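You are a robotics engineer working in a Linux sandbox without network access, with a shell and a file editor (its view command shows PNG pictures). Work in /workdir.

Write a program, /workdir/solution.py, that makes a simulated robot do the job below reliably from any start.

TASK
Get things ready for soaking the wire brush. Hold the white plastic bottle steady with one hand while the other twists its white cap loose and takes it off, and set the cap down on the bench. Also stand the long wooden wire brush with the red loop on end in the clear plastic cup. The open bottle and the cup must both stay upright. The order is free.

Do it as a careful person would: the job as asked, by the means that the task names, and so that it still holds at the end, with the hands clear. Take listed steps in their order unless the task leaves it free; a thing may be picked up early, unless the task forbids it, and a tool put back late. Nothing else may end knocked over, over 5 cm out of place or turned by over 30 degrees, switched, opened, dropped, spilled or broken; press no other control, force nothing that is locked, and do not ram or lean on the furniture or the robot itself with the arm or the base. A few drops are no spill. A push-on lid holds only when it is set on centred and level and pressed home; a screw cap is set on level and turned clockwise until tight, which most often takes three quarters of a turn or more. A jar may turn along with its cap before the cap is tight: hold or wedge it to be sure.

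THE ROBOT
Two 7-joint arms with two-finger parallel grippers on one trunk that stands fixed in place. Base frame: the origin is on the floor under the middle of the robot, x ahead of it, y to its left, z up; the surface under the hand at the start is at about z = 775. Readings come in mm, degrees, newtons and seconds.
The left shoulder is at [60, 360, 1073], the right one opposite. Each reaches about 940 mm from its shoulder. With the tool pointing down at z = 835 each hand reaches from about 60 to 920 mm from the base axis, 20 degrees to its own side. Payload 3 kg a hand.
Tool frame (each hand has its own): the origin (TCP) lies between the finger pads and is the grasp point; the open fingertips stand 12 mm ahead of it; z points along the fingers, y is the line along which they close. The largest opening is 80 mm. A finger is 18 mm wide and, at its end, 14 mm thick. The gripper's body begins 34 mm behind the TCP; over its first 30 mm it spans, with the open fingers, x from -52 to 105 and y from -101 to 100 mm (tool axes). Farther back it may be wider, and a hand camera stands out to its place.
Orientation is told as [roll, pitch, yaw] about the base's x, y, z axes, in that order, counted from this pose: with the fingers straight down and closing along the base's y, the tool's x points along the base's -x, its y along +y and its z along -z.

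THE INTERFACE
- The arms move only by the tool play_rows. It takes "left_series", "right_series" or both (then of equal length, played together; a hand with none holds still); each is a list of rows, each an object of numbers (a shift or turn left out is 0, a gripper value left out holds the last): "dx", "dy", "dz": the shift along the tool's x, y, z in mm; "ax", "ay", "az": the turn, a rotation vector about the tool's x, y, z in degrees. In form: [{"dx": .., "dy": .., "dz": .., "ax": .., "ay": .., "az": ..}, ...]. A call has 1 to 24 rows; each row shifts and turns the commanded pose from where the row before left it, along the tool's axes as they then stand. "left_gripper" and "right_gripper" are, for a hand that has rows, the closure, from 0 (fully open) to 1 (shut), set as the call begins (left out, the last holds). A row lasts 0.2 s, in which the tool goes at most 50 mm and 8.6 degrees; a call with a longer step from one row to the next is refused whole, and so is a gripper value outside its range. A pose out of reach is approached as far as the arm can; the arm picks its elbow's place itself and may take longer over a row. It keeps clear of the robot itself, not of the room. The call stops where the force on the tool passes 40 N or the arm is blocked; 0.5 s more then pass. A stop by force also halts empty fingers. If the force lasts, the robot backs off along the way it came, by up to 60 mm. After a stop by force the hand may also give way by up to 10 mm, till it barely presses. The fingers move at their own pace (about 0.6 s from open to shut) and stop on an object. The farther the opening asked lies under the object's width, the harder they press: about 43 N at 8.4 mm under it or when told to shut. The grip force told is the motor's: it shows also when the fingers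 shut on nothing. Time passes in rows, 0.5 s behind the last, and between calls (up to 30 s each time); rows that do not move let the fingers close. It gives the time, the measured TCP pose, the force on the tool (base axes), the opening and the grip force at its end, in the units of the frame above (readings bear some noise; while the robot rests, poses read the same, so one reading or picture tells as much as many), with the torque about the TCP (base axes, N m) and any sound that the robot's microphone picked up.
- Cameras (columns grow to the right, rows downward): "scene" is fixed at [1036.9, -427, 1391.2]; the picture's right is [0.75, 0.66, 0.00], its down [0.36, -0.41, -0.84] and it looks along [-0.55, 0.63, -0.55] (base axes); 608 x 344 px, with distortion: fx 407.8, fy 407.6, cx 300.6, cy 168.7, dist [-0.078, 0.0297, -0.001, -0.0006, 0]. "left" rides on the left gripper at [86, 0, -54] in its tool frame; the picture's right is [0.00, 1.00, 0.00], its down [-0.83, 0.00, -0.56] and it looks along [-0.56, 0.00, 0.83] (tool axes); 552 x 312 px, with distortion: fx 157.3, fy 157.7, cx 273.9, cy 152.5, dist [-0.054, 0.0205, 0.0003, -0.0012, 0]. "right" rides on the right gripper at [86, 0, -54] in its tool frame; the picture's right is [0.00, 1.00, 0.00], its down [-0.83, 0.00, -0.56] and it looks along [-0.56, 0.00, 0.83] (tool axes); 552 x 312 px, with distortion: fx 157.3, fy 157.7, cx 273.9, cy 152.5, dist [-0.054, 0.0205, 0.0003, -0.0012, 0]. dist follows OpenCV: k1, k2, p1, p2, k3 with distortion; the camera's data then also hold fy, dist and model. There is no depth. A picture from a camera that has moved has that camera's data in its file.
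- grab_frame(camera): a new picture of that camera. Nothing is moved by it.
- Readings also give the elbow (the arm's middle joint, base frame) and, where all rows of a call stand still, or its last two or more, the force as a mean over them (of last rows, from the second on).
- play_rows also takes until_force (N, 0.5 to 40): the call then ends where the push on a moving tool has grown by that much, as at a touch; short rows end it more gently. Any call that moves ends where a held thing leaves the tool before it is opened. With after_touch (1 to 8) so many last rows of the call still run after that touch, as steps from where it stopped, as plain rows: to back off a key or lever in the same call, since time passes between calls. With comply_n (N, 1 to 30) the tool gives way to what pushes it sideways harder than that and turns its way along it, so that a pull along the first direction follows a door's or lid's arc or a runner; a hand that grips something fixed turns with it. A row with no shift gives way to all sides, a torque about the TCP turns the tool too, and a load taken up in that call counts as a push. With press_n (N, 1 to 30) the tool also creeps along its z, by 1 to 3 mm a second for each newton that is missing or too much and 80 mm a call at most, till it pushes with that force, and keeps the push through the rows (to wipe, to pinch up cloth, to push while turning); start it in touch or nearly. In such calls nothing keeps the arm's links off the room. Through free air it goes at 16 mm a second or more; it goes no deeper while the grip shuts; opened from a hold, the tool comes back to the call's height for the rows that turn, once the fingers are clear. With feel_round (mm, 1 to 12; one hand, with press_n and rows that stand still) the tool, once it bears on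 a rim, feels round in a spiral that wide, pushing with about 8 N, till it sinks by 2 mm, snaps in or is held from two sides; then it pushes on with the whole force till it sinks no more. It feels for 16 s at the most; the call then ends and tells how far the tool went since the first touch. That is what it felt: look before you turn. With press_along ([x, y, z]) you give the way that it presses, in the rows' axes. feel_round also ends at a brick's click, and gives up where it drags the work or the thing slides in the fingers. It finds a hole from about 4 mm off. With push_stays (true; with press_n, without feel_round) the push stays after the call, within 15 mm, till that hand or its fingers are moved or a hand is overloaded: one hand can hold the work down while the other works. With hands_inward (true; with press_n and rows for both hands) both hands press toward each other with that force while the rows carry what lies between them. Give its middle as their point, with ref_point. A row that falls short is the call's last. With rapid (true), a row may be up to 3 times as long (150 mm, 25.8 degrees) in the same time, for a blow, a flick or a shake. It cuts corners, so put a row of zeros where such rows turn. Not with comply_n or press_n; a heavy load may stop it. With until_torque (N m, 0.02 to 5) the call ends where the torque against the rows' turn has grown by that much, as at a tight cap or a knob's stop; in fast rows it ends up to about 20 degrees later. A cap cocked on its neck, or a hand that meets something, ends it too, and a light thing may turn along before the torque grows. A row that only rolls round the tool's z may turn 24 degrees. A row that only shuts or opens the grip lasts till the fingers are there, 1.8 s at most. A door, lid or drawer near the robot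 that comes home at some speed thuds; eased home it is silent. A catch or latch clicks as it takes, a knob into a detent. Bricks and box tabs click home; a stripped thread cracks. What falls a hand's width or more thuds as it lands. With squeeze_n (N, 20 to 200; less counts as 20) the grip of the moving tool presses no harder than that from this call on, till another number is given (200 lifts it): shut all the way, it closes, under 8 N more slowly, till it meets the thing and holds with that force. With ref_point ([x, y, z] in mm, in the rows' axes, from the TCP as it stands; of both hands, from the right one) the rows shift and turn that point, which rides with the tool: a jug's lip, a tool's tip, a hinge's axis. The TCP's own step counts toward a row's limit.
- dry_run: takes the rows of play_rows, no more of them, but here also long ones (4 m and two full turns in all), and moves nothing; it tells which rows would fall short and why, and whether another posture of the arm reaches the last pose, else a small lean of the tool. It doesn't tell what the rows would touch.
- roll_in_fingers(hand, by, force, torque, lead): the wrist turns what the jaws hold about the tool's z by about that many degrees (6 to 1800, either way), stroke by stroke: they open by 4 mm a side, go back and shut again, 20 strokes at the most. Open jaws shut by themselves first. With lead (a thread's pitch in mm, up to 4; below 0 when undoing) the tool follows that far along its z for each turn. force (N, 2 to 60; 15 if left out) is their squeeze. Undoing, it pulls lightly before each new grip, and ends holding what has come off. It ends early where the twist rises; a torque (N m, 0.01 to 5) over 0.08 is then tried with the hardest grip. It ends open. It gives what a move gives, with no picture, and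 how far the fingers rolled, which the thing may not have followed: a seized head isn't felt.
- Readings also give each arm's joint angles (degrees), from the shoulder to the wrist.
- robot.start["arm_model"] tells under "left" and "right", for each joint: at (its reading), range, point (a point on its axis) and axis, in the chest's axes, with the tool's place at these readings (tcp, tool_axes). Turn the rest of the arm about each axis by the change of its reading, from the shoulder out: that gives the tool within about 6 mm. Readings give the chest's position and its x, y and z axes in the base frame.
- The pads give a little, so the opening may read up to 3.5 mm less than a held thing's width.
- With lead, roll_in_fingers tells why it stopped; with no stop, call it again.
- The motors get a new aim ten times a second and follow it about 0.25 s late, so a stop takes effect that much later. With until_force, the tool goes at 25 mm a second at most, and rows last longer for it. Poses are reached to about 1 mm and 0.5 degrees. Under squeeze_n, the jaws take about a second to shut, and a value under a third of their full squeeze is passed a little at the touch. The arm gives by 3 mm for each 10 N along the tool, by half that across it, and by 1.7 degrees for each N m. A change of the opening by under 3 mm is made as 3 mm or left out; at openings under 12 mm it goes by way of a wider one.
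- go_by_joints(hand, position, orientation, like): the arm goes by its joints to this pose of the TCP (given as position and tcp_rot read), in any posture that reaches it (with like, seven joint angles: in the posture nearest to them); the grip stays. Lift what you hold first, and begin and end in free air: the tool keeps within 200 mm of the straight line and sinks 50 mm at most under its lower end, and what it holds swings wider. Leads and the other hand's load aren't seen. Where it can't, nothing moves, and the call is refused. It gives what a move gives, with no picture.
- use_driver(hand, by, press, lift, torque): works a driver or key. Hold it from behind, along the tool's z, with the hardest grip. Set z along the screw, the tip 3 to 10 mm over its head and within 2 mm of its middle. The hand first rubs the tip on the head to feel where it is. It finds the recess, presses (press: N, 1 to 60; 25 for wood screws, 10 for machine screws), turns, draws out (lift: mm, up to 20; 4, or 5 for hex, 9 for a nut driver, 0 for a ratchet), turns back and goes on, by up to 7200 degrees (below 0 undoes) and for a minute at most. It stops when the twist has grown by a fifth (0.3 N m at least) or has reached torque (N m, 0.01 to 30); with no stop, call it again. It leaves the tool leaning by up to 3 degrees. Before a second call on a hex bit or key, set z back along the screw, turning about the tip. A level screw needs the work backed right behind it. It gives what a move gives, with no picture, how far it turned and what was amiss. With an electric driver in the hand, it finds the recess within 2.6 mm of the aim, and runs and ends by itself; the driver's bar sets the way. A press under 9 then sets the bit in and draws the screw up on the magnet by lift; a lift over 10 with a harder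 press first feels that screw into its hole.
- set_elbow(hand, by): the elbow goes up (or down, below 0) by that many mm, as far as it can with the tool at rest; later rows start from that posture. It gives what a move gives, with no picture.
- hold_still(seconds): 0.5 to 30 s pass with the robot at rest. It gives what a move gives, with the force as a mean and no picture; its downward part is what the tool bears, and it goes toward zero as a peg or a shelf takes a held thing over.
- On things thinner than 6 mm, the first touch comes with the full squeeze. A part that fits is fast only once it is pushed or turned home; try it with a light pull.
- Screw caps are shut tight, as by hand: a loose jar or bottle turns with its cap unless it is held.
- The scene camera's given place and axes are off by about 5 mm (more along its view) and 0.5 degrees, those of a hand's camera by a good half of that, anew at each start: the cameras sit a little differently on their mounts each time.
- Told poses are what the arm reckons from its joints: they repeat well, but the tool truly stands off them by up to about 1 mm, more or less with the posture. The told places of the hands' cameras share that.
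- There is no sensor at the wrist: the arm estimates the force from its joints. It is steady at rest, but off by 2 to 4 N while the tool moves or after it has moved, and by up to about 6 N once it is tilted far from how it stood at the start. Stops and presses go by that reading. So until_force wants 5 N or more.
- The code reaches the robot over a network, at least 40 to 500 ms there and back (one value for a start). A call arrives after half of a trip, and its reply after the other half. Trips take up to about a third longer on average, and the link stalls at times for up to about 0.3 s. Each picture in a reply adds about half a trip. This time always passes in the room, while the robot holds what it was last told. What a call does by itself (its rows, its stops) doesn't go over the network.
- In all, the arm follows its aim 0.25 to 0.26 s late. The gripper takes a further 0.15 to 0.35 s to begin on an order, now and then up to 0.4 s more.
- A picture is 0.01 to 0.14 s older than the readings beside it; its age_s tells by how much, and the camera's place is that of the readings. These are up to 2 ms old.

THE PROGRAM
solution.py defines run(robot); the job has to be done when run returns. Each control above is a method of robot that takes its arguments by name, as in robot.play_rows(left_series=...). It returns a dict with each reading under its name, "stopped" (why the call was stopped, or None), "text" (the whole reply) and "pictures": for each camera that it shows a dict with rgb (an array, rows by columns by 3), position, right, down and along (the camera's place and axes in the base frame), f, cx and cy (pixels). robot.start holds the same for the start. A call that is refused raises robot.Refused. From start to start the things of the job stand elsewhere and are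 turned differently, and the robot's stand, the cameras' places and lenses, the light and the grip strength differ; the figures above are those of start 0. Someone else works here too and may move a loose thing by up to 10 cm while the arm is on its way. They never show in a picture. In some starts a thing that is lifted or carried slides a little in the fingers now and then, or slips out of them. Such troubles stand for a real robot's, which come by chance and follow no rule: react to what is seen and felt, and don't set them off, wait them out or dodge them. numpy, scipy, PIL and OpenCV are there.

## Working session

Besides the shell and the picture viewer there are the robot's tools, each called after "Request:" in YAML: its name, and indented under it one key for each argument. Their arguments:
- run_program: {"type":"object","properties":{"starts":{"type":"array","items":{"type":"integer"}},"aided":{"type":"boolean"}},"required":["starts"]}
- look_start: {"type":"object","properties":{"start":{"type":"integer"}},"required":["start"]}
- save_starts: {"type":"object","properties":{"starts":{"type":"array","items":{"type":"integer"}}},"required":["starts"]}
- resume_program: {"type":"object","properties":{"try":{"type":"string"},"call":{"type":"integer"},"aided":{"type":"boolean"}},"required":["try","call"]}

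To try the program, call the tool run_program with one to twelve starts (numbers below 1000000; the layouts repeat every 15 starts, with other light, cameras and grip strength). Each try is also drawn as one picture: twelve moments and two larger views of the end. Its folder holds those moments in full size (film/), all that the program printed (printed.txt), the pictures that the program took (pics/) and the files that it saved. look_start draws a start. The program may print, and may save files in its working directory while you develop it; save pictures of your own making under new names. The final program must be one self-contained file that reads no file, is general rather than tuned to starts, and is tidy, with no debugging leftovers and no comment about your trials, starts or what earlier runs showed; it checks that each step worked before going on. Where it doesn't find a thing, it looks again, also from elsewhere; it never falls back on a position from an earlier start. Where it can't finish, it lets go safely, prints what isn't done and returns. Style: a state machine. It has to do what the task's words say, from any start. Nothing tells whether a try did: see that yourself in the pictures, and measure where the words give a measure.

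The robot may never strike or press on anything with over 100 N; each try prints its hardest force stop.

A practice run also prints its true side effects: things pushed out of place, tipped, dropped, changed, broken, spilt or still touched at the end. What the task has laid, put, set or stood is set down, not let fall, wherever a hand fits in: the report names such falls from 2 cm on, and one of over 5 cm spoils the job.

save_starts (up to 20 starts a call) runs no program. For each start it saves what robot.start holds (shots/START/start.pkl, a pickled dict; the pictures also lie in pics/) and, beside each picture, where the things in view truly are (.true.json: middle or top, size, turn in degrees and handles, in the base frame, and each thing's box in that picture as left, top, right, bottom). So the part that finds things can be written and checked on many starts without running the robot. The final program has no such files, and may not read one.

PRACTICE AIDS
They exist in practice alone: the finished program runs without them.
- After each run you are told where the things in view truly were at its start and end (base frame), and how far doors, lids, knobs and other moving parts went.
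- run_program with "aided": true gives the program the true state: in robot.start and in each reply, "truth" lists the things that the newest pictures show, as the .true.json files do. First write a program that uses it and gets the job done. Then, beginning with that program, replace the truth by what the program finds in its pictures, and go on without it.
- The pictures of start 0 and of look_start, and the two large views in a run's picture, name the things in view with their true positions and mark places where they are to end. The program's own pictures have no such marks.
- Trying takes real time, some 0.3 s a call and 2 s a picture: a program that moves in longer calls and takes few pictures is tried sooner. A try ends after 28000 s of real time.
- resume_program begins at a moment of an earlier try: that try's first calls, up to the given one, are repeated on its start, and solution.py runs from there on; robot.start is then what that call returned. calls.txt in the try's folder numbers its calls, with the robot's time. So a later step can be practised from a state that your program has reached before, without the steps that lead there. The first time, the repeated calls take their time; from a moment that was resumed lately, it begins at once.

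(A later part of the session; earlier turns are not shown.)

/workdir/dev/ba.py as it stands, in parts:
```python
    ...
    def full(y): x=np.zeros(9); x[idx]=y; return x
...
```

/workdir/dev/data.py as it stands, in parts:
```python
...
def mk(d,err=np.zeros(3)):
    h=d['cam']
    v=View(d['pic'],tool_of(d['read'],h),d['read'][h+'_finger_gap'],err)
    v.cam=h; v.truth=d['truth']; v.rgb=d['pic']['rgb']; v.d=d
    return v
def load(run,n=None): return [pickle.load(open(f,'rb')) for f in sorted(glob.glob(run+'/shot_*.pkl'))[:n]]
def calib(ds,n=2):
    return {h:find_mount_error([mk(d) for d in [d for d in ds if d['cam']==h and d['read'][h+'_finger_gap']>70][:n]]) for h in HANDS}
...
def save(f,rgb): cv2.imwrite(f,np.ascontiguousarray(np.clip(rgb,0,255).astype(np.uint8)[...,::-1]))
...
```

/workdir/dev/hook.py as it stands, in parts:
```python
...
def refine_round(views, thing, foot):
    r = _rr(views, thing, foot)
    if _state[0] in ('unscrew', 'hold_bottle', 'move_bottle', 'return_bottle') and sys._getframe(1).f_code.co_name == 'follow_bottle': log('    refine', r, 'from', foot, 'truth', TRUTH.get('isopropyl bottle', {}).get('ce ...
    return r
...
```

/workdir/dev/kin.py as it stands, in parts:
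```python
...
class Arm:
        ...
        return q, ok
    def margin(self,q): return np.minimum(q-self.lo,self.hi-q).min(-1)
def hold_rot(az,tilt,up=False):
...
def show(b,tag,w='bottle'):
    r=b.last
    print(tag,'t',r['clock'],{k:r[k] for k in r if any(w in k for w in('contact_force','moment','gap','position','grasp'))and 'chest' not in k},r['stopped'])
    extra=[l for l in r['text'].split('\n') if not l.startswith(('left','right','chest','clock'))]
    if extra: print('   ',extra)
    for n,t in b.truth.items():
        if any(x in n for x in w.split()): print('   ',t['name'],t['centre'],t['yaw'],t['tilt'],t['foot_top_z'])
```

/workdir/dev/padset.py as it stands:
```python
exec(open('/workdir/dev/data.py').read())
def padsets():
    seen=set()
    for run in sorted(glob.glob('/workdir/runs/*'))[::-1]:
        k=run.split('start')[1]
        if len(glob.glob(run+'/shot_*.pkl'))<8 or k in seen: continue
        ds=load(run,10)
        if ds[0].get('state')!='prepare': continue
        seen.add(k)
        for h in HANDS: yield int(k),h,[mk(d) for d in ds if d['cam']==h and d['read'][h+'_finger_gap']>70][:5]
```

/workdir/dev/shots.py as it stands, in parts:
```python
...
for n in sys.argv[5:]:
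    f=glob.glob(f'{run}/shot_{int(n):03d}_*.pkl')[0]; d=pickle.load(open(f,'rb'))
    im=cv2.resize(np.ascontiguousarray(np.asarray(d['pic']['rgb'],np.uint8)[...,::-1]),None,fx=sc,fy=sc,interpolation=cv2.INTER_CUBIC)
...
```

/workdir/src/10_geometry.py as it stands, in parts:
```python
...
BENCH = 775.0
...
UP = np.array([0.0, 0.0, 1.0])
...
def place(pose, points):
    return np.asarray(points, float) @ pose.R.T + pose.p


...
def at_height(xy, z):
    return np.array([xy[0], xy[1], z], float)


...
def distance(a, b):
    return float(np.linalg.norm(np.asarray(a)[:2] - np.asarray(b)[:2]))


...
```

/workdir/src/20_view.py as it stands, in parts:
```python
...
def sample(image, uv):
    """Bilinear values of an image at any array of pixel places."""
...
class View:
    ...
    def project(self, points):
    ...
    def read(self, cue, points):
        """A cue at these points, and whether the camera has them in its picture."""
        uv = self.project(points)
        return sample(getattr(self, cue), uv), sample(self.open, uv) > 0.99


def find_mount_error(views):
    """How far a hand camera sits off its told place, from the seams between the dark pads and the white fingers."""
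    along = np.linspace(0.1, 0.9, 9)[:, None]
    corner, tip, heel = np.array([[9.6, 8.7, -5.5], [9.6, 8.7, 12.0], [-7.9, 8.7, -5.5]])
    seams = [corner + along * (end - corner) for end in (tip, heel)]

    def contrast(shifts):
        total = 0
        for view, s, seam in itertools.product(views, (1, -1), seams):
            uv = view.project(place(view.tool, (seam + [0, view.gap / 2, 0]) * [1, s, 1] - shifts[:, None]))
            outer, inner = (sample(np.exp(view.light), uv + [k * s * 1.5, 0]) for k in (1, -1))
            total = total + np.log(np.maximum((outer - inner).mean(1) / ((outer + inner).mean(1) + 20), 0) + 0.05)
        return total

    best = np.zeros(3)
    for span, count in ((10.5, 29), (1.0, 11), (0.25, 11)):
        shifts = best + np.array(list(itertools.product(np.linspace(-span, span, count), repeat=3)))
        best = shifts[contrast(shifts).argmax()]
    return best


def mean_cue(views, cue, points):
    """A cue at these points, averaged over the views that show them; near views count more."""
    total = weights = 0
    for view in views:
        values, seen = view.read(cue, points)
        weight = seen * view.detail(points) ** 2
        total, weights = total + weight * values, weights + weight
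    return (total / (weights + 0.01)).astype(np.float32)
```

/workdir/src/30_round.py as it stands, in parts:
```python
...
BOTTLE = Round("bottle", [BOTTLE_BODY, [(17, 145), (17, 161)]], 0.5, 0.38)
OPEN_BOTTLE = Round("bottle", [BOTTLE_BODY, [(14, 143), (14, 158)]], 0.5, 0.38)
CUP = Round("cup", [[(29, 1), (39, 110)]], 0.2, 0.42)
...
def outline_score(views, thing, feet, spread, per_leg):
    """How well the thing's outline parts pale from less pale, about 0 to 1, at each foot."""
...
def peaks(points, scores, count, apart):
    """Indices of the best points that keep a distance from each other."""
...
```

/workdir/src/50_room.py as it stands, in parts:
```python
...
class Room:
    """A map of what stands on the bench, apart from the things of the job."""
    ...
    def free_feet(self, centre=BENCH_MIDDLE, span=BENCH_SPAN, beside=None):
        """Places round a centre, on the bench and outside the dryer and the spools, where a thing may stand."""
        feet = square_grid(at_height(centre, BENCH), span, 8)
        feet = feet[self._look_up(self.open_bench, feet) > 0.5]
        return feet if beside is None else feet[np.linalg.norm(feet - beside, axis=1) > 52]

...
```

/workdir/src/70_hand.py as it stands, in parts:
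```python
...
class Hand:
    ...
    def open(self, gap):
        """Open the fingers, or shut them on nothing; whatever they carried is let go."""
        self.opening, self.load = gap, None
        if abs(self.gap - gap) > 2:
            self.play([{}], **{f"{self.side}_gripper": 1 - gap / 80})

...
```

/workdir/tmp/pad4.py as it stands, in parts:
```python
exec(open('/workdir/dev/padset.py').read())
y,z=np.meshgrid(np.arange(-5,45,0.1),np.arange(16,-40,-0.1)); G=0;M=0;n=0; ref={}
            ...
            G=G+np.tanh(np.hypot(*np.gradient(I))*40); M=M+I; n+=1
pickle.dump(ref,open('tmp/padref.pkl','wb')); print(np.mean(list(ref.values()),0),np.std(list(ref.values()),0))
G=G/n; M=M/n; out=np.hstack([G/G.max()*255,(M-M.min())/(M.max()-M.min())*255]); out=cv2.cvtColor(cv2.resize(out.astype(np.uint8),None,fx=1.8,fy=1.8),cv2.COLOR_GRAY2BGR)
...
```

View /workdir/tmp/a.png

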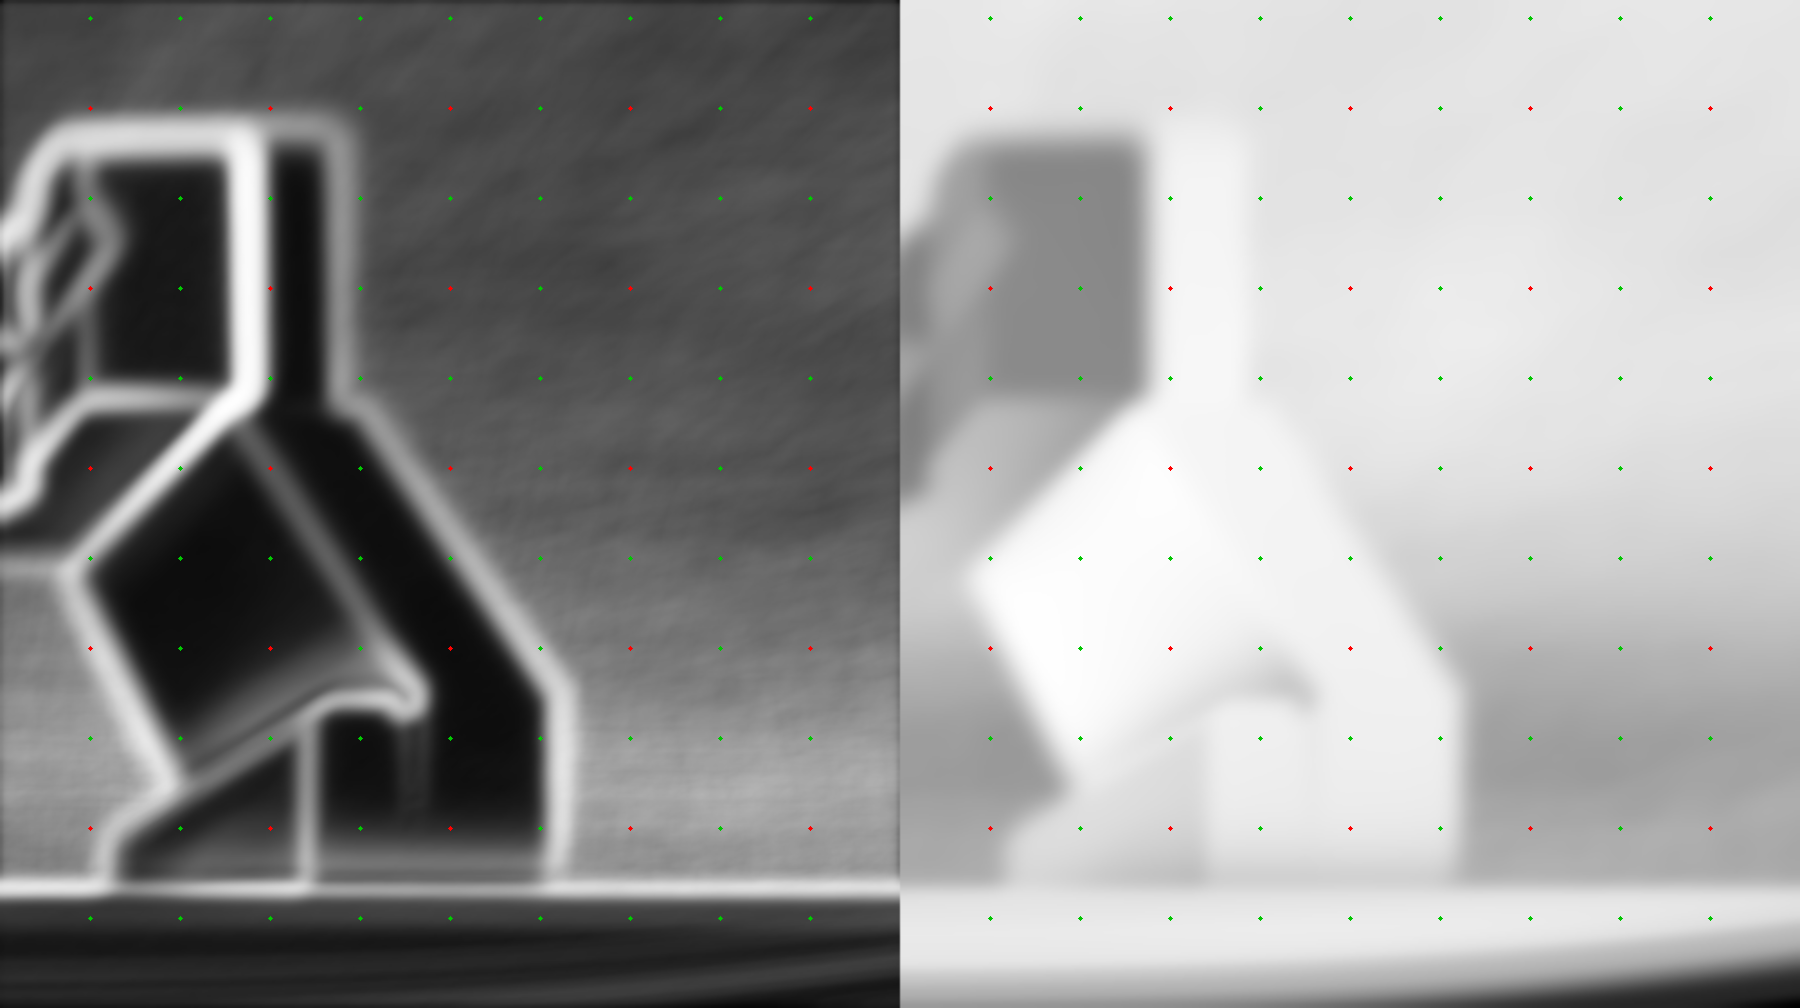

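```bash
cd /workdir && python - <<'E'
from dev.sub import *
span('src/20_view.py','def find_mount_error','def mean_cue','''# edges on the face of a finger that its camera sees: from and to (out from the pad's face, along the tool's z)
FINGER_EDGES = (((0, 8.3), (8, 8.3)), ((0, -6.1), (7, -6.1)), ((8.75, 7.5), (8.75, -5.5)), ((13.9, 7.5), (13.9, -5)),
                ((15.3, -6.7), (26, -22.4)), ((26.1, -23), (26.1, -31)))


def find_mount_error(views):
    """How far a hand camera sits off its told place, from where the edges of its own fingers show."""
    def sharpness(errors):
        total = 0
        for view, s, edge in itertools.product(views, (1, -1), FINGER_EDGES):
            line = np.c_[np.full(12, 9.6), np.linspace(*edge, 12) + [view.gap / 2, 0]] * [1, s, 1]
            uv = view.project(place(view.tool, line - errors[:, None]))
            across = (uv[:, -1:] - uv[:, :1])[..., ::-1] * [1, -1]
            across /= np.linalg.norm(across, axis=-1, keepdims=True)
            total = total + np.sqrt(np.abs(sample(view.light, uv + across) - sample(view.light, uv - across))).sum(1)
        return total

    best = np.zeros(3)
    for span, count in ((10.5, 29), (1.0, 11), (0.25, 11)):
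        errors = best + np.array(list(itertools.product(np.linspace(-span, span, count), repeat=3)))
        best = errors[sharpness(errors).argmax()]
    return best


''')
E
cat > tmp/pad5.py <<'E'
exec(open('/workdir/dev/padset.py').read())
ref=pickle.load(open('tmp/padref.pkl','rb')); D=[]
src=open('src/20_view.py').read(); src=src[src.index('def find_mount_error'):src.index('def mean_cue')]
exec(src.replace('def find_mount_error','def margin').replace("    best = np.zeros(3)","    E=np.array(list(itertools.product(np.linspace(-10.5,10.5,29),repeat=3))); S=sharpness(E); return S[np.linalg.norm(E-E[S.argmax()],axis=1)>4].max()/S.max()\n    best=0"))
for i,(k,h,V) in enumerate(padsets()):
    if i%2!=int(sys.argv[1]): continue
    t=time.time(); e=find_mount_error(V[:2]); t=time.time()-t; D.append(e-ref[k,h])
    print(k,h,e-ref[k,h],[round(float(np.linalg.norm(find_mount_error([v])-e)),1) for v in V],round(margin(V[:2]),2),round(t,1))
np.set_printoptions(precision=2); print(np.mean(D,0),np.std(D,0))
E
for i in 0 1; do OMP_NUM_THREADS=1 python tmp/pad5.py $i > tmp/o$i.txt 2>&1 & done; wait; cat tmp/o[01].txt
```

```text
13 left [-0.  -0.1 -0.4] [0.2, 0.1, 0.4, 0.5, 0.3] 0.78 0.7
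109 left [-0.1 -0.1  0.1] [0.4, 0.3, 0.2, 0.4, 0.4] 0.82 0.7
108 left [-0.  -0.2  0.1] [0.2, 0.2, 0.5, 0.2, 0.3] 0.78 0.8
107 left [-0.1 -0.2  0.2] [0.5, 0.3, 0.2, 0.3, 0.6] 0.8 0.8
106 left [ 0.3 -0.   0.1] [0.8, 0.1, 0.3, 0.7, 0.4] 0.76 0.8
105 left [-0.2 -0.5  0. ] [0.2, 0.2, 0.2, 0.5, 0.2] 0.81 0.8
7 left [-0.1 -0.2 -0.2] [0.5, 0.2, 0.4, 0.4, 1.0] 0.78 0.8
12 left [-0.  -0.2  0.1] [0.2, 0.4, 0.4, 0.5] 0.76 0.8
14 left [ 0.2 -0.2 -0.1] [0.1, 0.2, 0.5, 0.2, 1.3] 0.77 0.8
11 left [-0.3 -0.4 -0.1] [0.3, 0.4, 0.9, 0.5, 2.2] 0.81 0.8
10 left [-0.3 -0.3  0. ] [0.5, 0.9, 0.8, 0.2] 0.81 0.8
8 left [ 0.  -0.4  0.1] [0.1, 0.1, 0.3, 0.3, 0.9] 0.79 0.8
6 left [-0.1 -0.3  0.1] [0.4, 0.3, 0.8, 0.4, 1.4] 0.81 0.8
3 left [-0.2  0.  -0. ] [0.3, 0.5, 0.3, 0.9] 0.82 0.8
9 left [ 0.  -0.1 -0.3] [0.3, 0.2, 0.4, 0.5, 0.9] 0.78 0.8
4 left [-0.1 -0.3  0.7] [0.2, 0.1, 0.6, 0.9] 0.81 0.7
2 left [ 0.1  0.  -0.2] [0.2, 0.4, 0.4, 0.3] 0.82 0.8
1 left [-0.5 -0.3  0. ] [0.3, 0.3, 0.5, 0.9, 2.0] 0.83 0.8
5 left [-0.2  0.  -0.1] [0.1, 0.1, 0.3, 0.5, 2.1] 0.77 0.7
0 left [-0.2 -0.1 -0.1] [0.2, 0.2, 0.3, 0.4, 1.2] 0.81 0.7
[-0.1  -0.19  0.  ] [0.17 0.15 0.22]
13 right [-0.1 -0.4 -0.1] [0.7, 0.7, 0.2, 0.4, 0.4] 0.8 0.7
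109 right [ 0.3  0.3 -0.2] [0.3, 0.1, 0.7, 0.4, 0.5] 0.82 0.7
108 right [ 0.1 -0.1  0.2] [0.5, 0.5, 0.2, 0.5, 0.3] 0.78 0.7
107 right [ 0.1 -0.   0.2] [0.1, 0.1, 0.6, 0.2, 1.1] 0.83 0.7
106 right [ 0.2 -0.2 -0.1] [0.3, 0.3, 0.3, 0.5, 0.5] 0.77 0.7
105 right [ 0.  -0.1 -0.2] [0.2, 0.2, 0.2, 0.3, 0.2] 0.82 0.8
7 right [-0.2  0.2  0.5] [0.1, 0.2, 0.2, 0.5, 0.7] 0.8 0.8
12 right [ 0.1 -0.2  0. ] [0.1, 0.2, 0.1, 0.5, 0.2] 0.89 0.7
14 right [ 0.2 -0.2  0.1] [0.5, 0.2, 0.2, 0.2, 0.2] 0.82 0.8
11 right [ 0.1 -0.5 -0.1] [0.5, 0.9, 0.4, 0.5, 0.5] 0.87 0.8
10 right [-0.   0.  -0.1] [0.1, 0.2, 0.4, 0.5, 0.5] 0.79 0.8
8 right [ 0.1  0.  -0.1] [0.3, 0.2, 0.2, 0.6, 0.3] 0.81 0.8
6 right [-0.1  0.3 -0.4] [0.2, 0.2, 1.0, 0.3, 0.5] 0.78 0.8
3 right [-0.2 -0.1 -0.2] [0.3, 0.2, 0.5, 0.2, 0.4] 0.84 0.8
9 right [0.  0.4 0. ] [0.1, 0.1, 0.3, 0.5, 0.6] 0.78 0.8
4 right [ 0.   0.  -0.1] [0.3, 0.5, 0.5, 0.5, 0.3] 0.83 0.8
2 right [-0.1  0.   0.2] [0.1, 0.2, 0.2, 0.4, 0.4] 0.82 0.7
1 right [-0.  -0.2 -0.2] [0.2, 0.4, 0.4, 0.3, 0.4] 0.79 0.7
5 right [-0.2 -0.1 -0.1] [0.2, 0.4, 0.3, 0.3, 0.3] 0.83 0.7
0 right [-0.5 -0.1 -0.1] [0.0, 0.1, 0.3, 0.4, 0.3] 0.8 0.7
[-0.02 -0.06 -0.04] [0.18 0.21 0.2 ]
```

```bash
cd /workdir && cat > dev/crop.py <<'E'
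# crop.py out run name half scale cols n... : crops round a true thing
exec(open('/workdir/dev/data.py').read())
def crops(run,name,half,S,ns,dz=0):
    out=[]
    for n in ns:
        d=pickle.load(open(glob.glob(f'{run}/shot_{int(n):03d}_*.pkl')[0],'rb')); v=mk(d)
        c=v.project(np.array(d['truth'][name]['centre'])+dz*UP)
        im=cv2.getRectSubPix(np.ascontiguousarray(np.asarray(v.rgb,np.uint8)),(2*half,2*half),tuple(map(float,np.clip(c,0,[551,311]))))
        im=cv2.resize(im,None,fx=S,fy=S,interpolation=cv2.INTER_CUBIC); cv2.putText(im,f"{n}{d['cam'][0]}",(3,13),0,.45,(255,255,0),1); out.append(im)
    return out
def sheet(f,ims,cols):
    ims=ims+[ims[0]*0]*(-len(ims)%cols); save(f,np.vstack([np.hstack(ims[i:i+cols]) for i in range(0,len(ims),cols)]))
def survey_shots(run):
    S=[];last=None
    for i,d in enumerate(load(run)):
        if d['state']=='survey':
            if last!='survey': S.append([])
            S[-1].append(i+1)
        last=d['state']
    return S
E
cat > tmp/c1.py <<'E'
exec(open('/workdir/dev/crop.py').read())
ims=[]
for run in ('runs/034_start13','runs/034_start107','runs/034_start106'):
    ims+=crops(run,'rinse cup',50,3,survey_shots(run)[-1][:6],50)
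sheet('tmp/a.png',ims,6)
E
python tmp/c1.py; grep -v '^   shot' runs/034_start107/log.txt | awk '/== stand_brush/{p=1} /== survey/{if(p)exit} p' | cut -c1-250 | grep -v round
```

```text
== stand_brush
   route right merit 46 [array([ 699.2,  -46.1, 1030.3]), array([ 672.5,    4.7, 1090.4]), array([ 615.7,   55.5, 1119.6])] [array([ 615.7,   55.5, 1119.6]), array([ 615.7,   55.5, 1119.6]), array([ 615.7,   55.5, 1079.6]), array([615.7,  55.5, 949.6
   495s play_rows right [ 615.8   55.7 1120.1] F=[-1.1  1.2 -1.5] gap=26.2   
   498s play_rows left [ 619.6  269.6 1089. ] F=[-1.6  0.6  1.1] gap=80.0   
   499s play_rows right [ 615.1   54.9 1118.9] F=[ 0.   1.2 -1.8] gap=26.2  G 
   502s play_rows right [ 615.6   56.1 1079.2] F=[-0.6  1.1 -1.5] gap=26.2   
    fit_brush [ 618.2   59.6 1008.4] score 0.58 centre [ 619.1   48.8 1010.3] truth [618.0, 49.0, 1013.0] turn [-0.6  4.1 -2.2] tipshift [-8.  12.4 -2.3]
   505s play_rows right [ 624.4   43.1 1082.7] F=[-1.1  1.1 -1.8] gap=26.2   
   507s play_rows right [ 624.    43.8 1053.8] F=[-1.6  0.2 -1.8] gap=26.2  G 
   510s play_rows right [ 624.1   42.7 1026.7] F=[-1.3  0.6 -2.8] gap=26.2  G 
   513s play_rows right [623.8  43.1 997.9] F=[-1.3  1.3 -1. ] gap=0.0  G stopped in row 3 (right hand): the held thing left the tool;
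!! the right hand was stopped in row 3 (right hand): the held thing left the tool; the commanded pose is now the measured one
   cpu 2.0
== back_off
   cpu 0.0
== clear_hands
   517s play_rows left [ 399.7  479.9 1179.1] F=[-0.6  0.1  0.2] gap=80.0   
   518s play_rows right [623.8  43.  998. ] F=[-2.5  0.  -2.4] gap=42.4   
   521s play_rows right [ 623.8   43.1 1082.5] F=[-0.3  1.  -1.8] gap=42.4   
   523s play_rows right [ 615.5   55.1 1118.9] F=[-1.6 -1.5 -0.8] gap=42.4   
   524s play_rows right [ 615.9   55.5 1120.3] F=[-0.5  0.1 -0.5] gap=42.4   
   527s go_by_joints right [ 399.7 -479.6 1180.5] F=[-1.4  0.8 -1.9] gap=42.4   
   cpu 0.0
```

View /workdir/tmp/a.png

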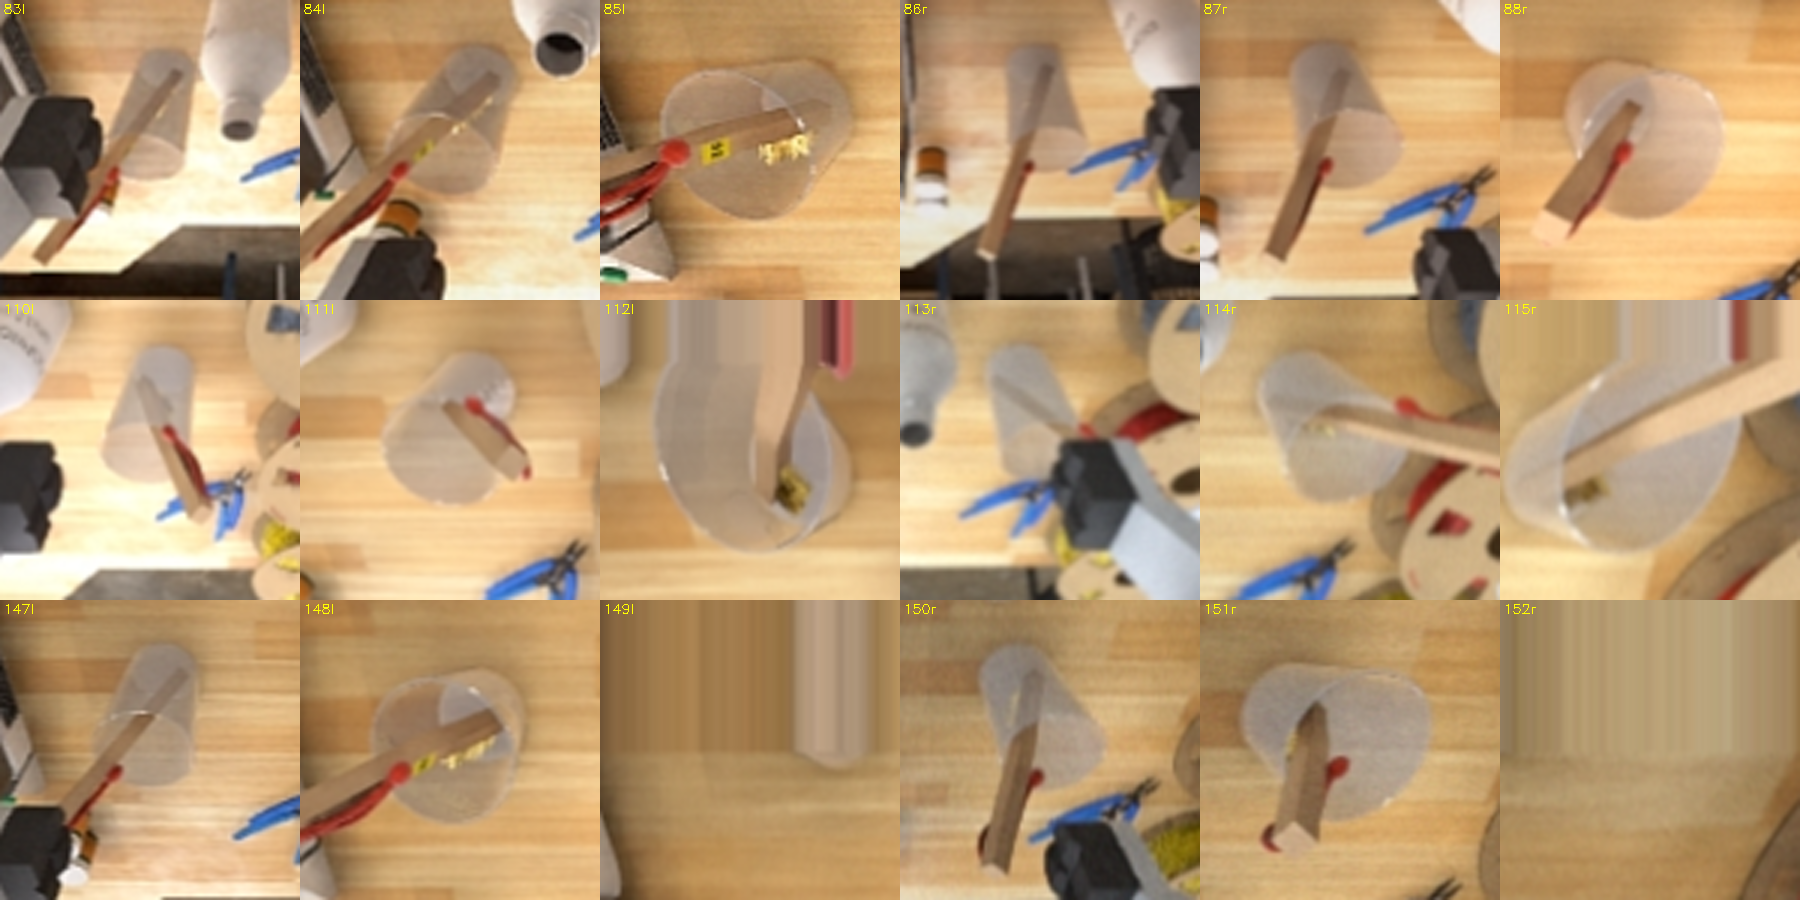

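```bash
cd /workdir && for k in 106 108; do echo "#### $k"; grep -v '^   shot' runs/034_start$k/log.txt | grep -v ' round ' | grep -B9 -A1 '^!!' | cut -c1-200; done; grep -v '^   shot' runs/034_start108/log.txt | awk '/== drag_brush/{p=1} p' | grep -v ' round \|play_rows\|go_by' | cut -c1-220
```

```text
#### 106
   331s play_rows left [783.3  33.4 810.7] F=[ 0.1 -0.7  0. ] gap=41.6 L7=37 G 
   335s play_rows left [784.4  32.8 789.8] F=[ 0.  -0.6  0. ] gap=41.6 L7=18 G 
    fit_brush [852.3  27.9 775. ] score 0.91 centre [852.3  27.9 786. ] truth [850.0, 28.0, 786.0] turn [ 0.  0. -0.] tipshift [-0.2 -0.1  0. ]
   q [  23.6   59.2    1.4   74.   -12.3   29.9 -153.9] brush with its loop (array([-67.9,  -4.2,  14.8]), 'flip', 0)
   337s play_rows left [784.7  33.1 790.1] F=[-0.7 -1.2  0.3] gap=26.3 L7=19  
   338s play_rows left [784.7  33.1 790.1] F=[-0.7 -1.   0.2] gap=26.3 L7=19  
   342s play_rows right [ 398.7 -478.5 1180.8] F=[ 1.5  0.3 -0.9] gap=79.9   
   343s play_rows right [ 400.4 -480.8 1180.9] F=[ 0.6  0.3 -0.9] gap=79.9   
   345s play_rows left [782.3  32.4 869.7] F=[-0.4  0.1 -0.8] gap=0.0   stopped in row 9 (left hand): the held thing left the tool; 
!! the left hand was stopped in row 9 (left hand): the held thing left the tool; the commanded pose is now the measured one
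   cpu 2.8
--
   420s play_rows left [834.3  38.6 810.4] F=[-0.9 -1.   0.4] gap=41.9  G 
   423s play_rows left [834.   39.  790.7] F=[ 0.4 -1.4  0.4] gap=41.9  G 
    fit_brush [841.8  33.6 775. ] score 0.82 centre [841.8  33.6 786. ] truth [839.0, 34.0, 786.0] turn [ 0.  0. -0.] tipshift [ 0.4 -0.2  0. ]
   q [  20.6   68.8    3.7   56.5  -10.5   35.1 -164.5] brush (array([-8.9,  3.5, 15.7]), 'flip', 0)
   425s play_rows left [834.1  39.3 790.8] F=[ 0.4 -1.3  0.2] gap=15.1   
   426s play_rows left [834.1  39.3 790.8] F=[ 0.6 -1.4  0.2] gap=15.1   
   430s play_rows right [ 400.8 -480.1 1179.7] F=[ 1.1  0.2 -0.4] gap=79.9   
   433s play_rows left [831.6  38.5 890. ] F=[-0.5 -0.1 -1. ] gap=15.0   
   434s play_rows left [832.1  39.2 925.2] F=[-1.  -0.5 -1.3] gap=0.0   stopped in row 4 (left hand): the held thing left the tool; 
!! the left hand was stopped in row 4 (left hand): the held thing left the tool; the commanded pose is now the measured one
   cpu 3.0
#### 108
   243s play_rows right [817.3 -38.6 810.3] F=[ 0.6 -1.1  0.9] gap=42.0 L7=23 G 
   246s play_rows right [816.6 -38.3 789.8] F=[0.  0.  1.2] gap=42.0 L7=12 G 
    fit_brush [884.2 -48.2 775. ] score 0.90 centre [884.2 -48.2 786. ] truth [883.0, -49.0, 786.0] turn [0.  0.  0.2] tipshift [-0.   0.3  0. ]
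   q [  23.2   69.2    1.8   52.9  -12.4   46.6 -140.7] brush with its loop (array([-68.2,  -4. ,  14.8]), 'flip', 0)
   249s play_rows right [816.5 -38.3 789.8] F=[0.  0.  1.2] gap=26.4 L7=12  
   250s play_rows right [816.5 -38.3 789.8] F=[0.  0.  1.2] gap=26.4 L7=12  
   254s play_rows left [ 399.5  479.  1181.6] F=[ 0.5 -0.3  0.1] gap=79.7   
   255s play_rows left [ 399.8  479.8 1179.5] F=[ 0.1 -0.5  0.3] gap=79.7   
   258s play_rows right [814.7 -39.1 889.1] F=[-0.3 -1.1  0.1] gap=0.0   stopped in row 12 (right hand): the held thing left the tool
!! the right hand was stopped in row 12 (right hand): the held thing left the tool; the commanded pose is now the measured one
   cpu 3.2
--
   413s play_rows right [811.1 -20.5 974.7] F=[-0.9 -0.7 -0.1] gap=42.0   
   416s play_rows right [811.3 -20.1 946.9] F=[-1.1 -0.1  0. ] gap=42.0 L4=40 G 
   418s play_rows right [811.7 -20.6 918.2] F=[-0.6 -0.5  0.2] gap=42.0 L4=39 G 
   421s play_rows right [811.4 -21.  889.9] F=[-1.7 -1.3  0.1] gap=42.0 L4=39 G 
    fit_brush [880.1 -10.4 775. ] score 0.84 centre [880.1 -10.4 786. ] truth [879.0, -11.0, 786.0] turn [ 0.   0.  -0.1] tipshift [0.8 0.  0. ]
   424s play_rows right [811.2 -20.3 864.9] F=[-1.2 -0.7  0.5] gap=42.0 L4=39 G 
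   426s play_rows right [811.7 -20.8 840.5] F=[-0.3 -1.   0.7] gap=42.0 L4=39 G 
   429s play_rows right [812.5 -20.6 814.7] F=[-1.  -0.4  1.4] gap=42.0 L7=26 G 
    fit_brush [881.4 -11.3 775. ] score 0.00 centre [881.4 -11.3 786. ] truth [897.0, -83.0, 786.0] turn [0. 0. 0.] tipshift [ 1.3 -0.9  0. ]
!! the brush isn't seen where it was
   cpu 2.6
== drag_brush
   route right merit 21 [] [array([ 755.4,  -35.3, 1100. ]), array([815.4, -35.3, 979. ]), array([815.4, -35.3, 794. ]), array([813.8, -23.2, 794. ]), array([813.8, -23.2, 979. ])] yaw -173 q [  25.8   52.6   -4.1   55.5
    fit_brush [883.1 -49.4 775. ] score 0.86 centre [883.1 -49.4 786. ] truth [882.0, -50.0, 786.0] turn [0.  0.  0.3] tipshift [0.9 1.5 0. ]
    fit_brush [882.9 -49.4 775. ] score 0.90 centre [882.9 -49.4 786. ] truth [882.0, -50.0, 786.0] turn [0. 0. 0.] tipshift [-0.2  0.   0. ]
    fit_brush [882.  -49.7 775. ] score 0.90 centre [882.  -49.7 786. ] truth [882.0, -50.0, 786.0] turn [ 0.   0.  -0.4] tipshift [-1.1 -1.1  0. ]
   q [  26.4   67.1   -5.1   57.3    5.3   41.6 -149.6] brush (array([-68.2,  -4. ,  14.8]), 'flip', 0)
   cpu 3.3
== clear_hands
   cpu 0.0
== survey
    fit_brush [879.2 -10.6 775. ] score 0.29 centre [879.2 -10.6 786. ] truth [879.0, -11.0, 786.0] turn [ 0.   0.  -1.3] tipshift [ 0.5 -4.2  0. ]
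    fit_brush [ 912.  -318.2  775. ] score 0.11 centre [ 912.  -318.2  786. ] truth [879.0, -11.0, 786.0] turn [ 0.   0.  -6.1] tipshift [12.2  4.1  0. ]
    fit_brush [ 966.9 -328.7  775. ] score 0.10 centre [ 966.9 -328.7  786. ] truth [879.0, -11.0, 786.0] turn [ 0.   0.  -0.4] tipshift [-1.7  1.4  0. ]
   cpu 6.7
scene [637.2  72.2 775. ] [704.  -79.5 775. ] [519.5  39.8 775. ] (array([879.2, -10.6, 775. ]), 5) False
truth [638.0, 73.0, 854.0] [705.0, -78.0, 830.0] [520.0, 41.0, 783.0] [879.0, -11.0, 786.0]
== choose
   cpu 2.4
== take_brush
   route right merit 30 [] [array([ 736.3,  -20.7, 1100. ]), array([811.3, -20.7, 975. ]), array([811.3, -20.7, 790. ])] yaw -175 q [  17.6   69.7   13.5   53.4  -23.3   45.9 -149.2]
    fit_brush [880.1 -10.4 775. ] score 0.84 centre [880.1 -10.4 786. ] truth [879.0, -11.0, 786.0] turn [ 0.   0.  -0.1] tipshift [0.8 0.  0. ]
    fit_brush [881.4 -11.3 775. ] score 0.00 centre [881.4 -11.3 786. ] truth [897.0, -83.0, 786.0] turn [0. 0. 0.] tipshift [ 1.3 -0.9  0. ]
!! the brush isn't seen where it was
   cpu 2.6
== back_off
   cpu 0.0
== clear_hands
   cpu 0.0
== survey
    fit_brush [896.9 -83.2 775. ] score 0.25 centre [896.9 -83.2 786. ] truth [897.0, -83.0, 786.0] turn [0.  0.  1.7] tipshift [0.  4.9 0. ]
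    fit_brush [ 907.1 -316.5  775. ] score 0.11 centre [ 907.1 -316.5  786. ] truth [897.0, -83.0, 786.0] turn [0.  0.  1.9] tipshift [-6.9  2.4  0. ]
    fit_brush [ 954.3 -401.8  775. ] score 0.10 centre [ 954.3 -401.8  786. ] truth [897.0, -83.0, 786.0] turn [ 0.   0.  12.6] tipshift [15.2 30.5  0. ]
   cpu 7.1
scene [637.2  72.5 775. ] [704.2 -79.8 775. ] [519.5  39.8 775. ] (array([896.9, -83.2, 775. ]), 2) False
truth [638.0, 73.0, 854.0] [705.0, -78.0, 830.0] [520.0, 41.0, 783.0] [897.0, -83.0, 786.0]
== choose
   cpu 10.6
== finish
   cpu 0.0
```

```bash
cd /workdir && grep -v '^   shot' runs/034_start109/log.txt | grep -v ' round \|play_rows\|go_by\|cpu\|score 0.1' | cut -c1-330 | tail -42; cat > tmp/cupm.py <<'E'
exec(open('/workdir/dev/crop.py').read())
runs=[r for r in sorted(glob.glob('runs/03[34]*')+glob.glob('runs/02[26]*'))]
for run in runs[int(sys.argv[1])::2]:
    ds=load(run); err=calib(ds); S=survey_shots(run); o=[]
    for ns in (S[0],S[-1]):
        V=[mk(ds[n-1],err[ds[n-1]['cam']]) for n in ns[:6]]; T=ds[ns[-1]-1]['truth']; room=Room(V)
        b,c=(at_height(T[n]['centre'],BENCH) for n in ('isopropyl bottle','rinse cup'))
        for th,t,ot in ((BOTTLE if ns is S[0] else OPEN_BOTTLE,b,None),(CUP,c,b)):
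            feet=room.free_feet(beside=ot); feet=feet[np.linalg.norm(feet-t,axis=1)>40]
            sc=outline_score(V,th,feet,7,6); f,s=max((refine_round(V,th,feet[i]) for i in peaks(feet,sc,3,25)),key=lambda f:f[1]*(distance(f[0],t)>30))
            o.append(f"{th.name} {refine_round(V,th,t)[1]:.2f}/{s:.2f}{'c' if distance(f,c)<20 else ''}")
    print(run[5:],*o,flush=True)
E
for i in 0 1; do OMP_NUM_THREADS=1 python tmp/cupm.py $i > tmp/o$i.txt 2>&1 & done; wait; cat tmp/o[01].txt
```

```text
   route right merit 27 [] [array([ 559.9,   -1.5, 1100. ]), array([559.9,  -1.5, 979. ]), array([559.9,  -1.5, 934. ]), array([559.9,  -1.5, 934. ])] yaw -160 q [  52.4   21.6  -17.8  111.8    8.7   47.9 -170.1]
    refine (array([560.4,  -2.5, 775. ]), np.float64(0.4438943316060685)) from [559.9  -1.5 775. ] truth [559.0, -1.0, 854.0]
   q [  58.8   22.6  -24.7  111.8   12.6   48.2 -102.7] cap None
   q [  58.2   22.1  -24.1  112.2   12.3   47.8 -102.5] cap None
   q [  59.6   22.7  -25.5  111.6   12.5   48.5 -102.2] cap None
   q [  58.3   22.3  -24.2  111.6   11.8   48.6 -102.1] cap None
== release_bottle
== choose
== set_cap_down
== clear_hands
== survey
    fit_brush [896.3  57.1 775. ] score 0.30 centre [896.3  57.1 786. ] truth [896.0, 56.0, 786.0] turn [ 0.   0.  -2.5] tipshift [-0.3 -7.6  0. ]
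scene [559.   -1.5 775. ] [634. 102. 775.] [438.8  39.8 775. ] (array([896.3,  57.1, 775. ]), 4) False
truth [559.0, -1.0, 854.0] [635.0, 102.0, 830.0] [439.0, 40.0, 783.0] [896.0, 56.0, 786.0]
== choose
== take_brush
   route left merit 28 [] [array([ 783.2,   48.4, 1100. ]), array([828.2,  48.4, 975.7]), array([828.2,  48.4, 790.7])] yaw -176 q [  24.8   66.4   -2.9   61.1  -13.4   33.7 -142.4]
    fit_brush [896.  56. 775.] score 0.86 centre [896.  56. 786.] truth [896.0, 56.0, 786.0] turn [ 0.   0.  -0.7] tipshift [-0.3 -2.4  0. ]
    fit_brush [904.   60.4 775. ] score 0.00 centre [904.   60.4 786. ] truth [809.0, 46.0, 786.0] turn [0.  0.  3.8] tipshift [ 7.8 11.4  0. ]
!! the brush isn't seen where it was
== back_off
== clear_hands
== survey
    fit_brush [809.9  46.5 775. ] score 0.39 centre [809.9  46.5 786. ] truth [809.0, 46.0, 786.0] turn [0.  0.  2.3] tipshift [-0.   6.8  0. ]
scene [559.   -1.8 775. ] [634.  101.5 775. ] [438.8  39.8 775. ] (array([809.9,  46.5, 775. ]), 2) False
truth [559.0, -1.0, 854.0] [635.0, 102.0, 830.0] [439.0, 40.0, 783.0] [809.0, 46.0, 786.0]
== choose
== take_brush
   route left merit 45 [] [array([ 681.6,   39.2, 1100. ]), array([741.6,  39.2, 973.2]), array([741.6,  39.2, 788.2])] yaw -178 q [  38.4   60.6  -19.6   69.1   21.3   53.8 -162.1]
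    fit_brush [809.1  45.7 775. ] score 0.87 centre [809.1  45.7 786. ] truth [809.0, 46.0, 786.0] turn [ 0.   0.  -0.1] tipshift [-0.8 -1.   0. ]
    fit_brush [808.7  45.6 775. ] score 0.90 centre [808.7  45.6 786. ] truth [809.0, 46.0, 786.0] turn [0. 0. 0.] tipshift [-0.4 -0.1  0. ]
    fit_brush [807.5  45.  775. ] score 0.86 centre [807.5  45.  786. ] truth [809.0, 46.0, 786.0] turn [ 0.   0.  -0.5] tipshift [-1.3 -1.4  0. ]
   q [  38.5   60.3  -19.4   69.6   20.9   53.2 -161.9] brush with its loop (array([-67. ,  -4.5,  13.4]), 'flip', 0)
    fit_brush [807.9  47.2 956.8] score 0.86 centre [808.3  47.2 967.8] truth [810.0, 46.0, 970.0] turn [0.4 2.  0.1] tipshift [-0.2  1.1 -6.2]
== choose
== clear_hands
== survey
scene [558.8  -1.5 775. ] [634.5 102.8 775. ] [438.5  40.2 775. ] None False
truth [559.0, -1.0, 854.0] [635.0, 102.0, 830.0] [439.0, 40.0, 783.0] [331.0, 478.0, 1169.0]
== choose
== stand_brush
   route left merit 11 [] [array([ 627.8,  137.5, 1180. ]), array([ 627.8,  137.5, 1116.1]), array([ 627.8,  137.5, 1076.1]), array([627.8, 137.5, 946.1]), array([567.9, 138.1, 948.4])] yaw 0 q [  23.8   11.5    9.3  146.6 -145.3   70.5 -179.5]
022_start3 bottle 0.58/0.26c cup 0.77/0.29 bottle 0.52/0.24c cup 0.69/0.27
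022_start7 bottle 0.56/0.23c cup 0.70/0.27 bottle 0.57/0.22c cup 0.62/0.26
026_start10 bottle 0.60/0.25c cup 0.75/0.26 bottle 0.60/0.26c cup 0.69/0.26
026_start12 bottle 0.49/0.17 cup 0.63/0.22 bottle 0.48/0.18c cup 0.65/0.21
026_start14 bottle 0.60/0.19c cup 0.72/0.25 bottle 0.57/0.19c cup 0.65/0.25
033_start13 bottle 0.52/0.14c cup 0.54/0.26 bottle 0.47/0.18c cup 0.63/0.26
034_start105 bottle 0.55/0.15c cup 0.60/0.23 bottle 0.53/0.18c cup 0.64/0.21
034_start107 bottle 0.56/0.20c cup 0.73/0.29 bottle 0.53/0.22c cup 0.66/0.28
034_start109 bottle 0.51/0.22c cup 0.65/0.23 bottle 0.50/0.21c cup 0.60/0.29
022_start6 bottle 0.57/0.25c cup 0.82/0.30 bottle 0.55/0.26c cup 0.78/0.30
022_start8 bottle 0.54/0.19c cup 0.71/0.25 bottle 0.51/0.21c cup 0.67/0.25
026_start11 bottle 0.45/0.15 cup 0.50/0.30 bottle 0.43/0.15 cup 0.43/0.31
026_start13 bottle 0.53/0.14c cup 0.53/0.27 bottle 0.53/0.13c cup 0.42/0.27
033_start12 bottle 0.51/0.17 cup 0.64/0.20 bottle 0.48/0.19c cup 0.59/0.23
033_start7 bottle 0.56/0.24c cup 0.69/0.26 bottle 0.57/0.24c cup 0.63/0.27
034_start106 bottle 0.53/0.22c cup 0.76/0.22 bottle 0.50/0.22c cup 0.68/0.23
034_start108 bottle 0.56/0.23c cup 0.75/0.30 bottle 0.55/0.25c cup 0.75/0.30
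034_start13 bottle 0.53/0.14c cup 0.52/0.27 bottle 0.49/0.11c cup 0.42/0.27
```

```bash
cd /workdir && cat dev/draw.py dev/layouts.py | cut -c1-220; ls runs/034_start109 | head -5; python - <<'E'
import pickle,glob
for k in (0,1,5,13):
    s=pickle.load(open(f'shots/{k}/start.pkl','rb')); print(s['chest position'],s['arm_model']['left']['range'])
E
```

```text
# draw.py out kind i... : top views of saved cases
exec(open('/workdir/dev/data.py').read()); exec(open('/workdir/dev/layouts.py').read())
def load_case(kind,i):
    d=pickle.load(open(f'/workdir/tmp/mc/{kind}_{i}.pkl','rb')); d['brush']=Pose(*d['brush']); return Scene(ideal_scene(i%15).room,**d)
def draw(sc,title='',extra=(),S=0.55):
    im=np.full((int(760*S),int(700*S),3),255,np.uint8)
    px=lambda p:(int((350-p[1])*S),int((1080-p[0])*S))
    yy,xx=np.mgrid[:im.shape[0],:im.shape[1]]; pts=np.stack([1080-yy/S,350-xx/S,0*xx+775],-1)
    h=sc.room.top(pts); b=sc.room._look_up(sc.room.bench.astype(float),pts)>.5
    im[b]=(235,215,180); im[h>780]=np.clip(200-(h[h>780]-775),0,255)[:,None]
    for f,r,c in((sc.bottle,38,(0,0,255)),(sc.cup,39,(0,160,160)),(sc.cap,17,(200,0,200))):
        if f is not None: cv2.circle(im,px(f),int(r*S),c,2)
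    for br,col in [(sc.brush,(120,60,0))]+[(e,(0,150,0)) for e in extra]:
        if br is None: continue
        cv2.line(im,px(place(br,[-104,0,0])),px(place(br,[104,0,0])),col,4); cv2.line(im,px(place(br,[45,-14,0])),px(place(br,[95,-14,0])),(200,170,0),5)
        cv2.circle(im,px(place(br,[-75,-6,0])),6,(255,0,0),2)
    for x in range(400,1001,100): cv2.putText(im,str(x),(0,px((x,0))[1]),0,.35,(0,0,0))
    for y in range(-300,301,100): cv2.putText(im,str(y),(px((0,y))[0]-10,im.shape[0]-3),0,.35,(0,0,0))
    cv2.putText(im,title,(40,14),0,.5,(0,0,0)); return im
def sheet(ims,out,cols=4):
    ims=list(ims); ims+= [ims[0]*0]*(-len(ims)%cols); save(out,np.vstack([np.hstack(ims[i:i+cols]) for i in range(0,len(ims),cols)]))
if __name__=='__main__':
    sheet([draw(load_case(sys.argv[2],int(i)),f'{i} L{int(i)%15}') for i in sys.argv[3:]],sys.argv[1])
LAY={0:((530,115),(698,-48),(803,104,0),(0,0)),1:((376,-45),(538,32),(845,7,-79),(-150,0)),2:((557,-117),(618,29),(847,-133,-88),(-50,-100)),
3:((638,74),(705,-78),(883,-49,-102),(0,-50)),4:((652,-35),(635,102),(896,56,-86),(-50,0)),5:((410,-97),(427,80),(808,-57,-107),(-100,-50)),
6:((541,-86),(713,69),(531,91,79),(0,-50)),7:((525,48),(606,-88),(779,-55,-107),(-100,-50)),8:((520,-97),(652,-16),(823,-90,76),(0,-100)),
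9:((409,81),(536,73),(819,-82,-87),(-100,-50)),10:((603,-7),(837,-40),(753,4,0),(-50,-100)),11:((581,-125),(715,-54),(595,54,92),(0,-100)),
12:((523,19),(642,40),(846,-54,80),(-50,-50)),13:((595,76),(707,-27),(803,54,0),(0,-50)),14:((411,81),(470,-91),(845,-1,-71),(-100,-50))}
def ideal_scene(k,grow=5):
    b,c,br,off=LAY[k]; o=np.array([*off,0.])
    r=Room.__new__(Room)
    index = np.stack(np.meshgrid(*map(np.arange, r.SHAPE[:2]), [0], indexing="ij"), -1)[:, :, 0]
    r.cells=r.CORNER+r.CELL*index; x,y,_=np.moveaxis(r.cells-o,-1,0)
    r.bench=(x>450)&(x<1080); r.views=[]
    r.blocks=r._blocks_at(r.DRYER_BULK,3,660+o[0],-240+o[1],0)
    r.blocks+=[cylinder(np.array([x,y,0])+o,101,841) for x,y in((572,314),(773,326),(975,320),(580,516),(780,525))]
    r.blocks+=[cylinder(np.array([x,y,0])+o,23,827) for x,y in((890,-100),(940,-100))]
    r.blocks+=[Block(Pose(o+[490,-140,0],np.eye(3)),np.array([35,35]),3,855),Block(Pose(o+[920,165,0],np.eye(3)),np.array([60,50]),3,800)]
    r._canisters=lambda t:[]; r._carve=lambda s:r._heights([])+np.pad([[5]],((0,199),(0,259))); g=globals(); mc=g['mean_cue']; g['mean_cue']=lambda *a:np.ones(r.SHAPE[:2]); r.finish([]); g['mean_cue']=mc
    return Scene(r,at_height(b,775),at_height(c,775),Pose(at_height(br,775),turn('z',br[2]+90)))
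START=pickle.load(open('/workdir/shots/0/start.pkl','rb'))
ARMS=[Arm(START,s) for s in HANDS]
def desc(r): return f"{r.arm.side} p={r.poses[-1].p.round()} yaw={yaw_of(r.poses[-1]):.0f} tilt={np.degrees(np.arccos(min(1,-r.poses[-1].R[2,2]))):.0f} m={r.merit:.0f} q={r.postures[-1].round()}"
calls.txt
film
film.png
log.txt
pics
[-0.0, 0.0, 1072.9] [[-164.0, 164.0], [-99.0, 99.0], [-164.0, 164.0], [6.0, 174.0], [-164.0, 164.0], [-33.0, 179.0], [-209.0, 119.0]]
[0.0, -0.1, 1073.2] [[-164.0, 164.0], [-99.0, 99.0], [-164.0, 164.0], [6.0, 174.0], [-164.0, 164.0], [-33.0, 179.0], [-209.0, 119.0]]
[-0.1, -0.1, 1073.1] [[-164.0, 164.0], [-99.0, 99.0], [-164.0, 164.0], [6.0, 174.0], [-164.0, 164.0], [-33.0, 179.0], [-209.0, 119.0]]
[0.1, 0.2, 1072.8] [[-164.0, 164.0], [-99.0, 99.0], [-164.0, 164.0], [6.0, 174.0], [-164.0, 164.0], [-33.0, 179.0], [-209.0, 119.0]]
```

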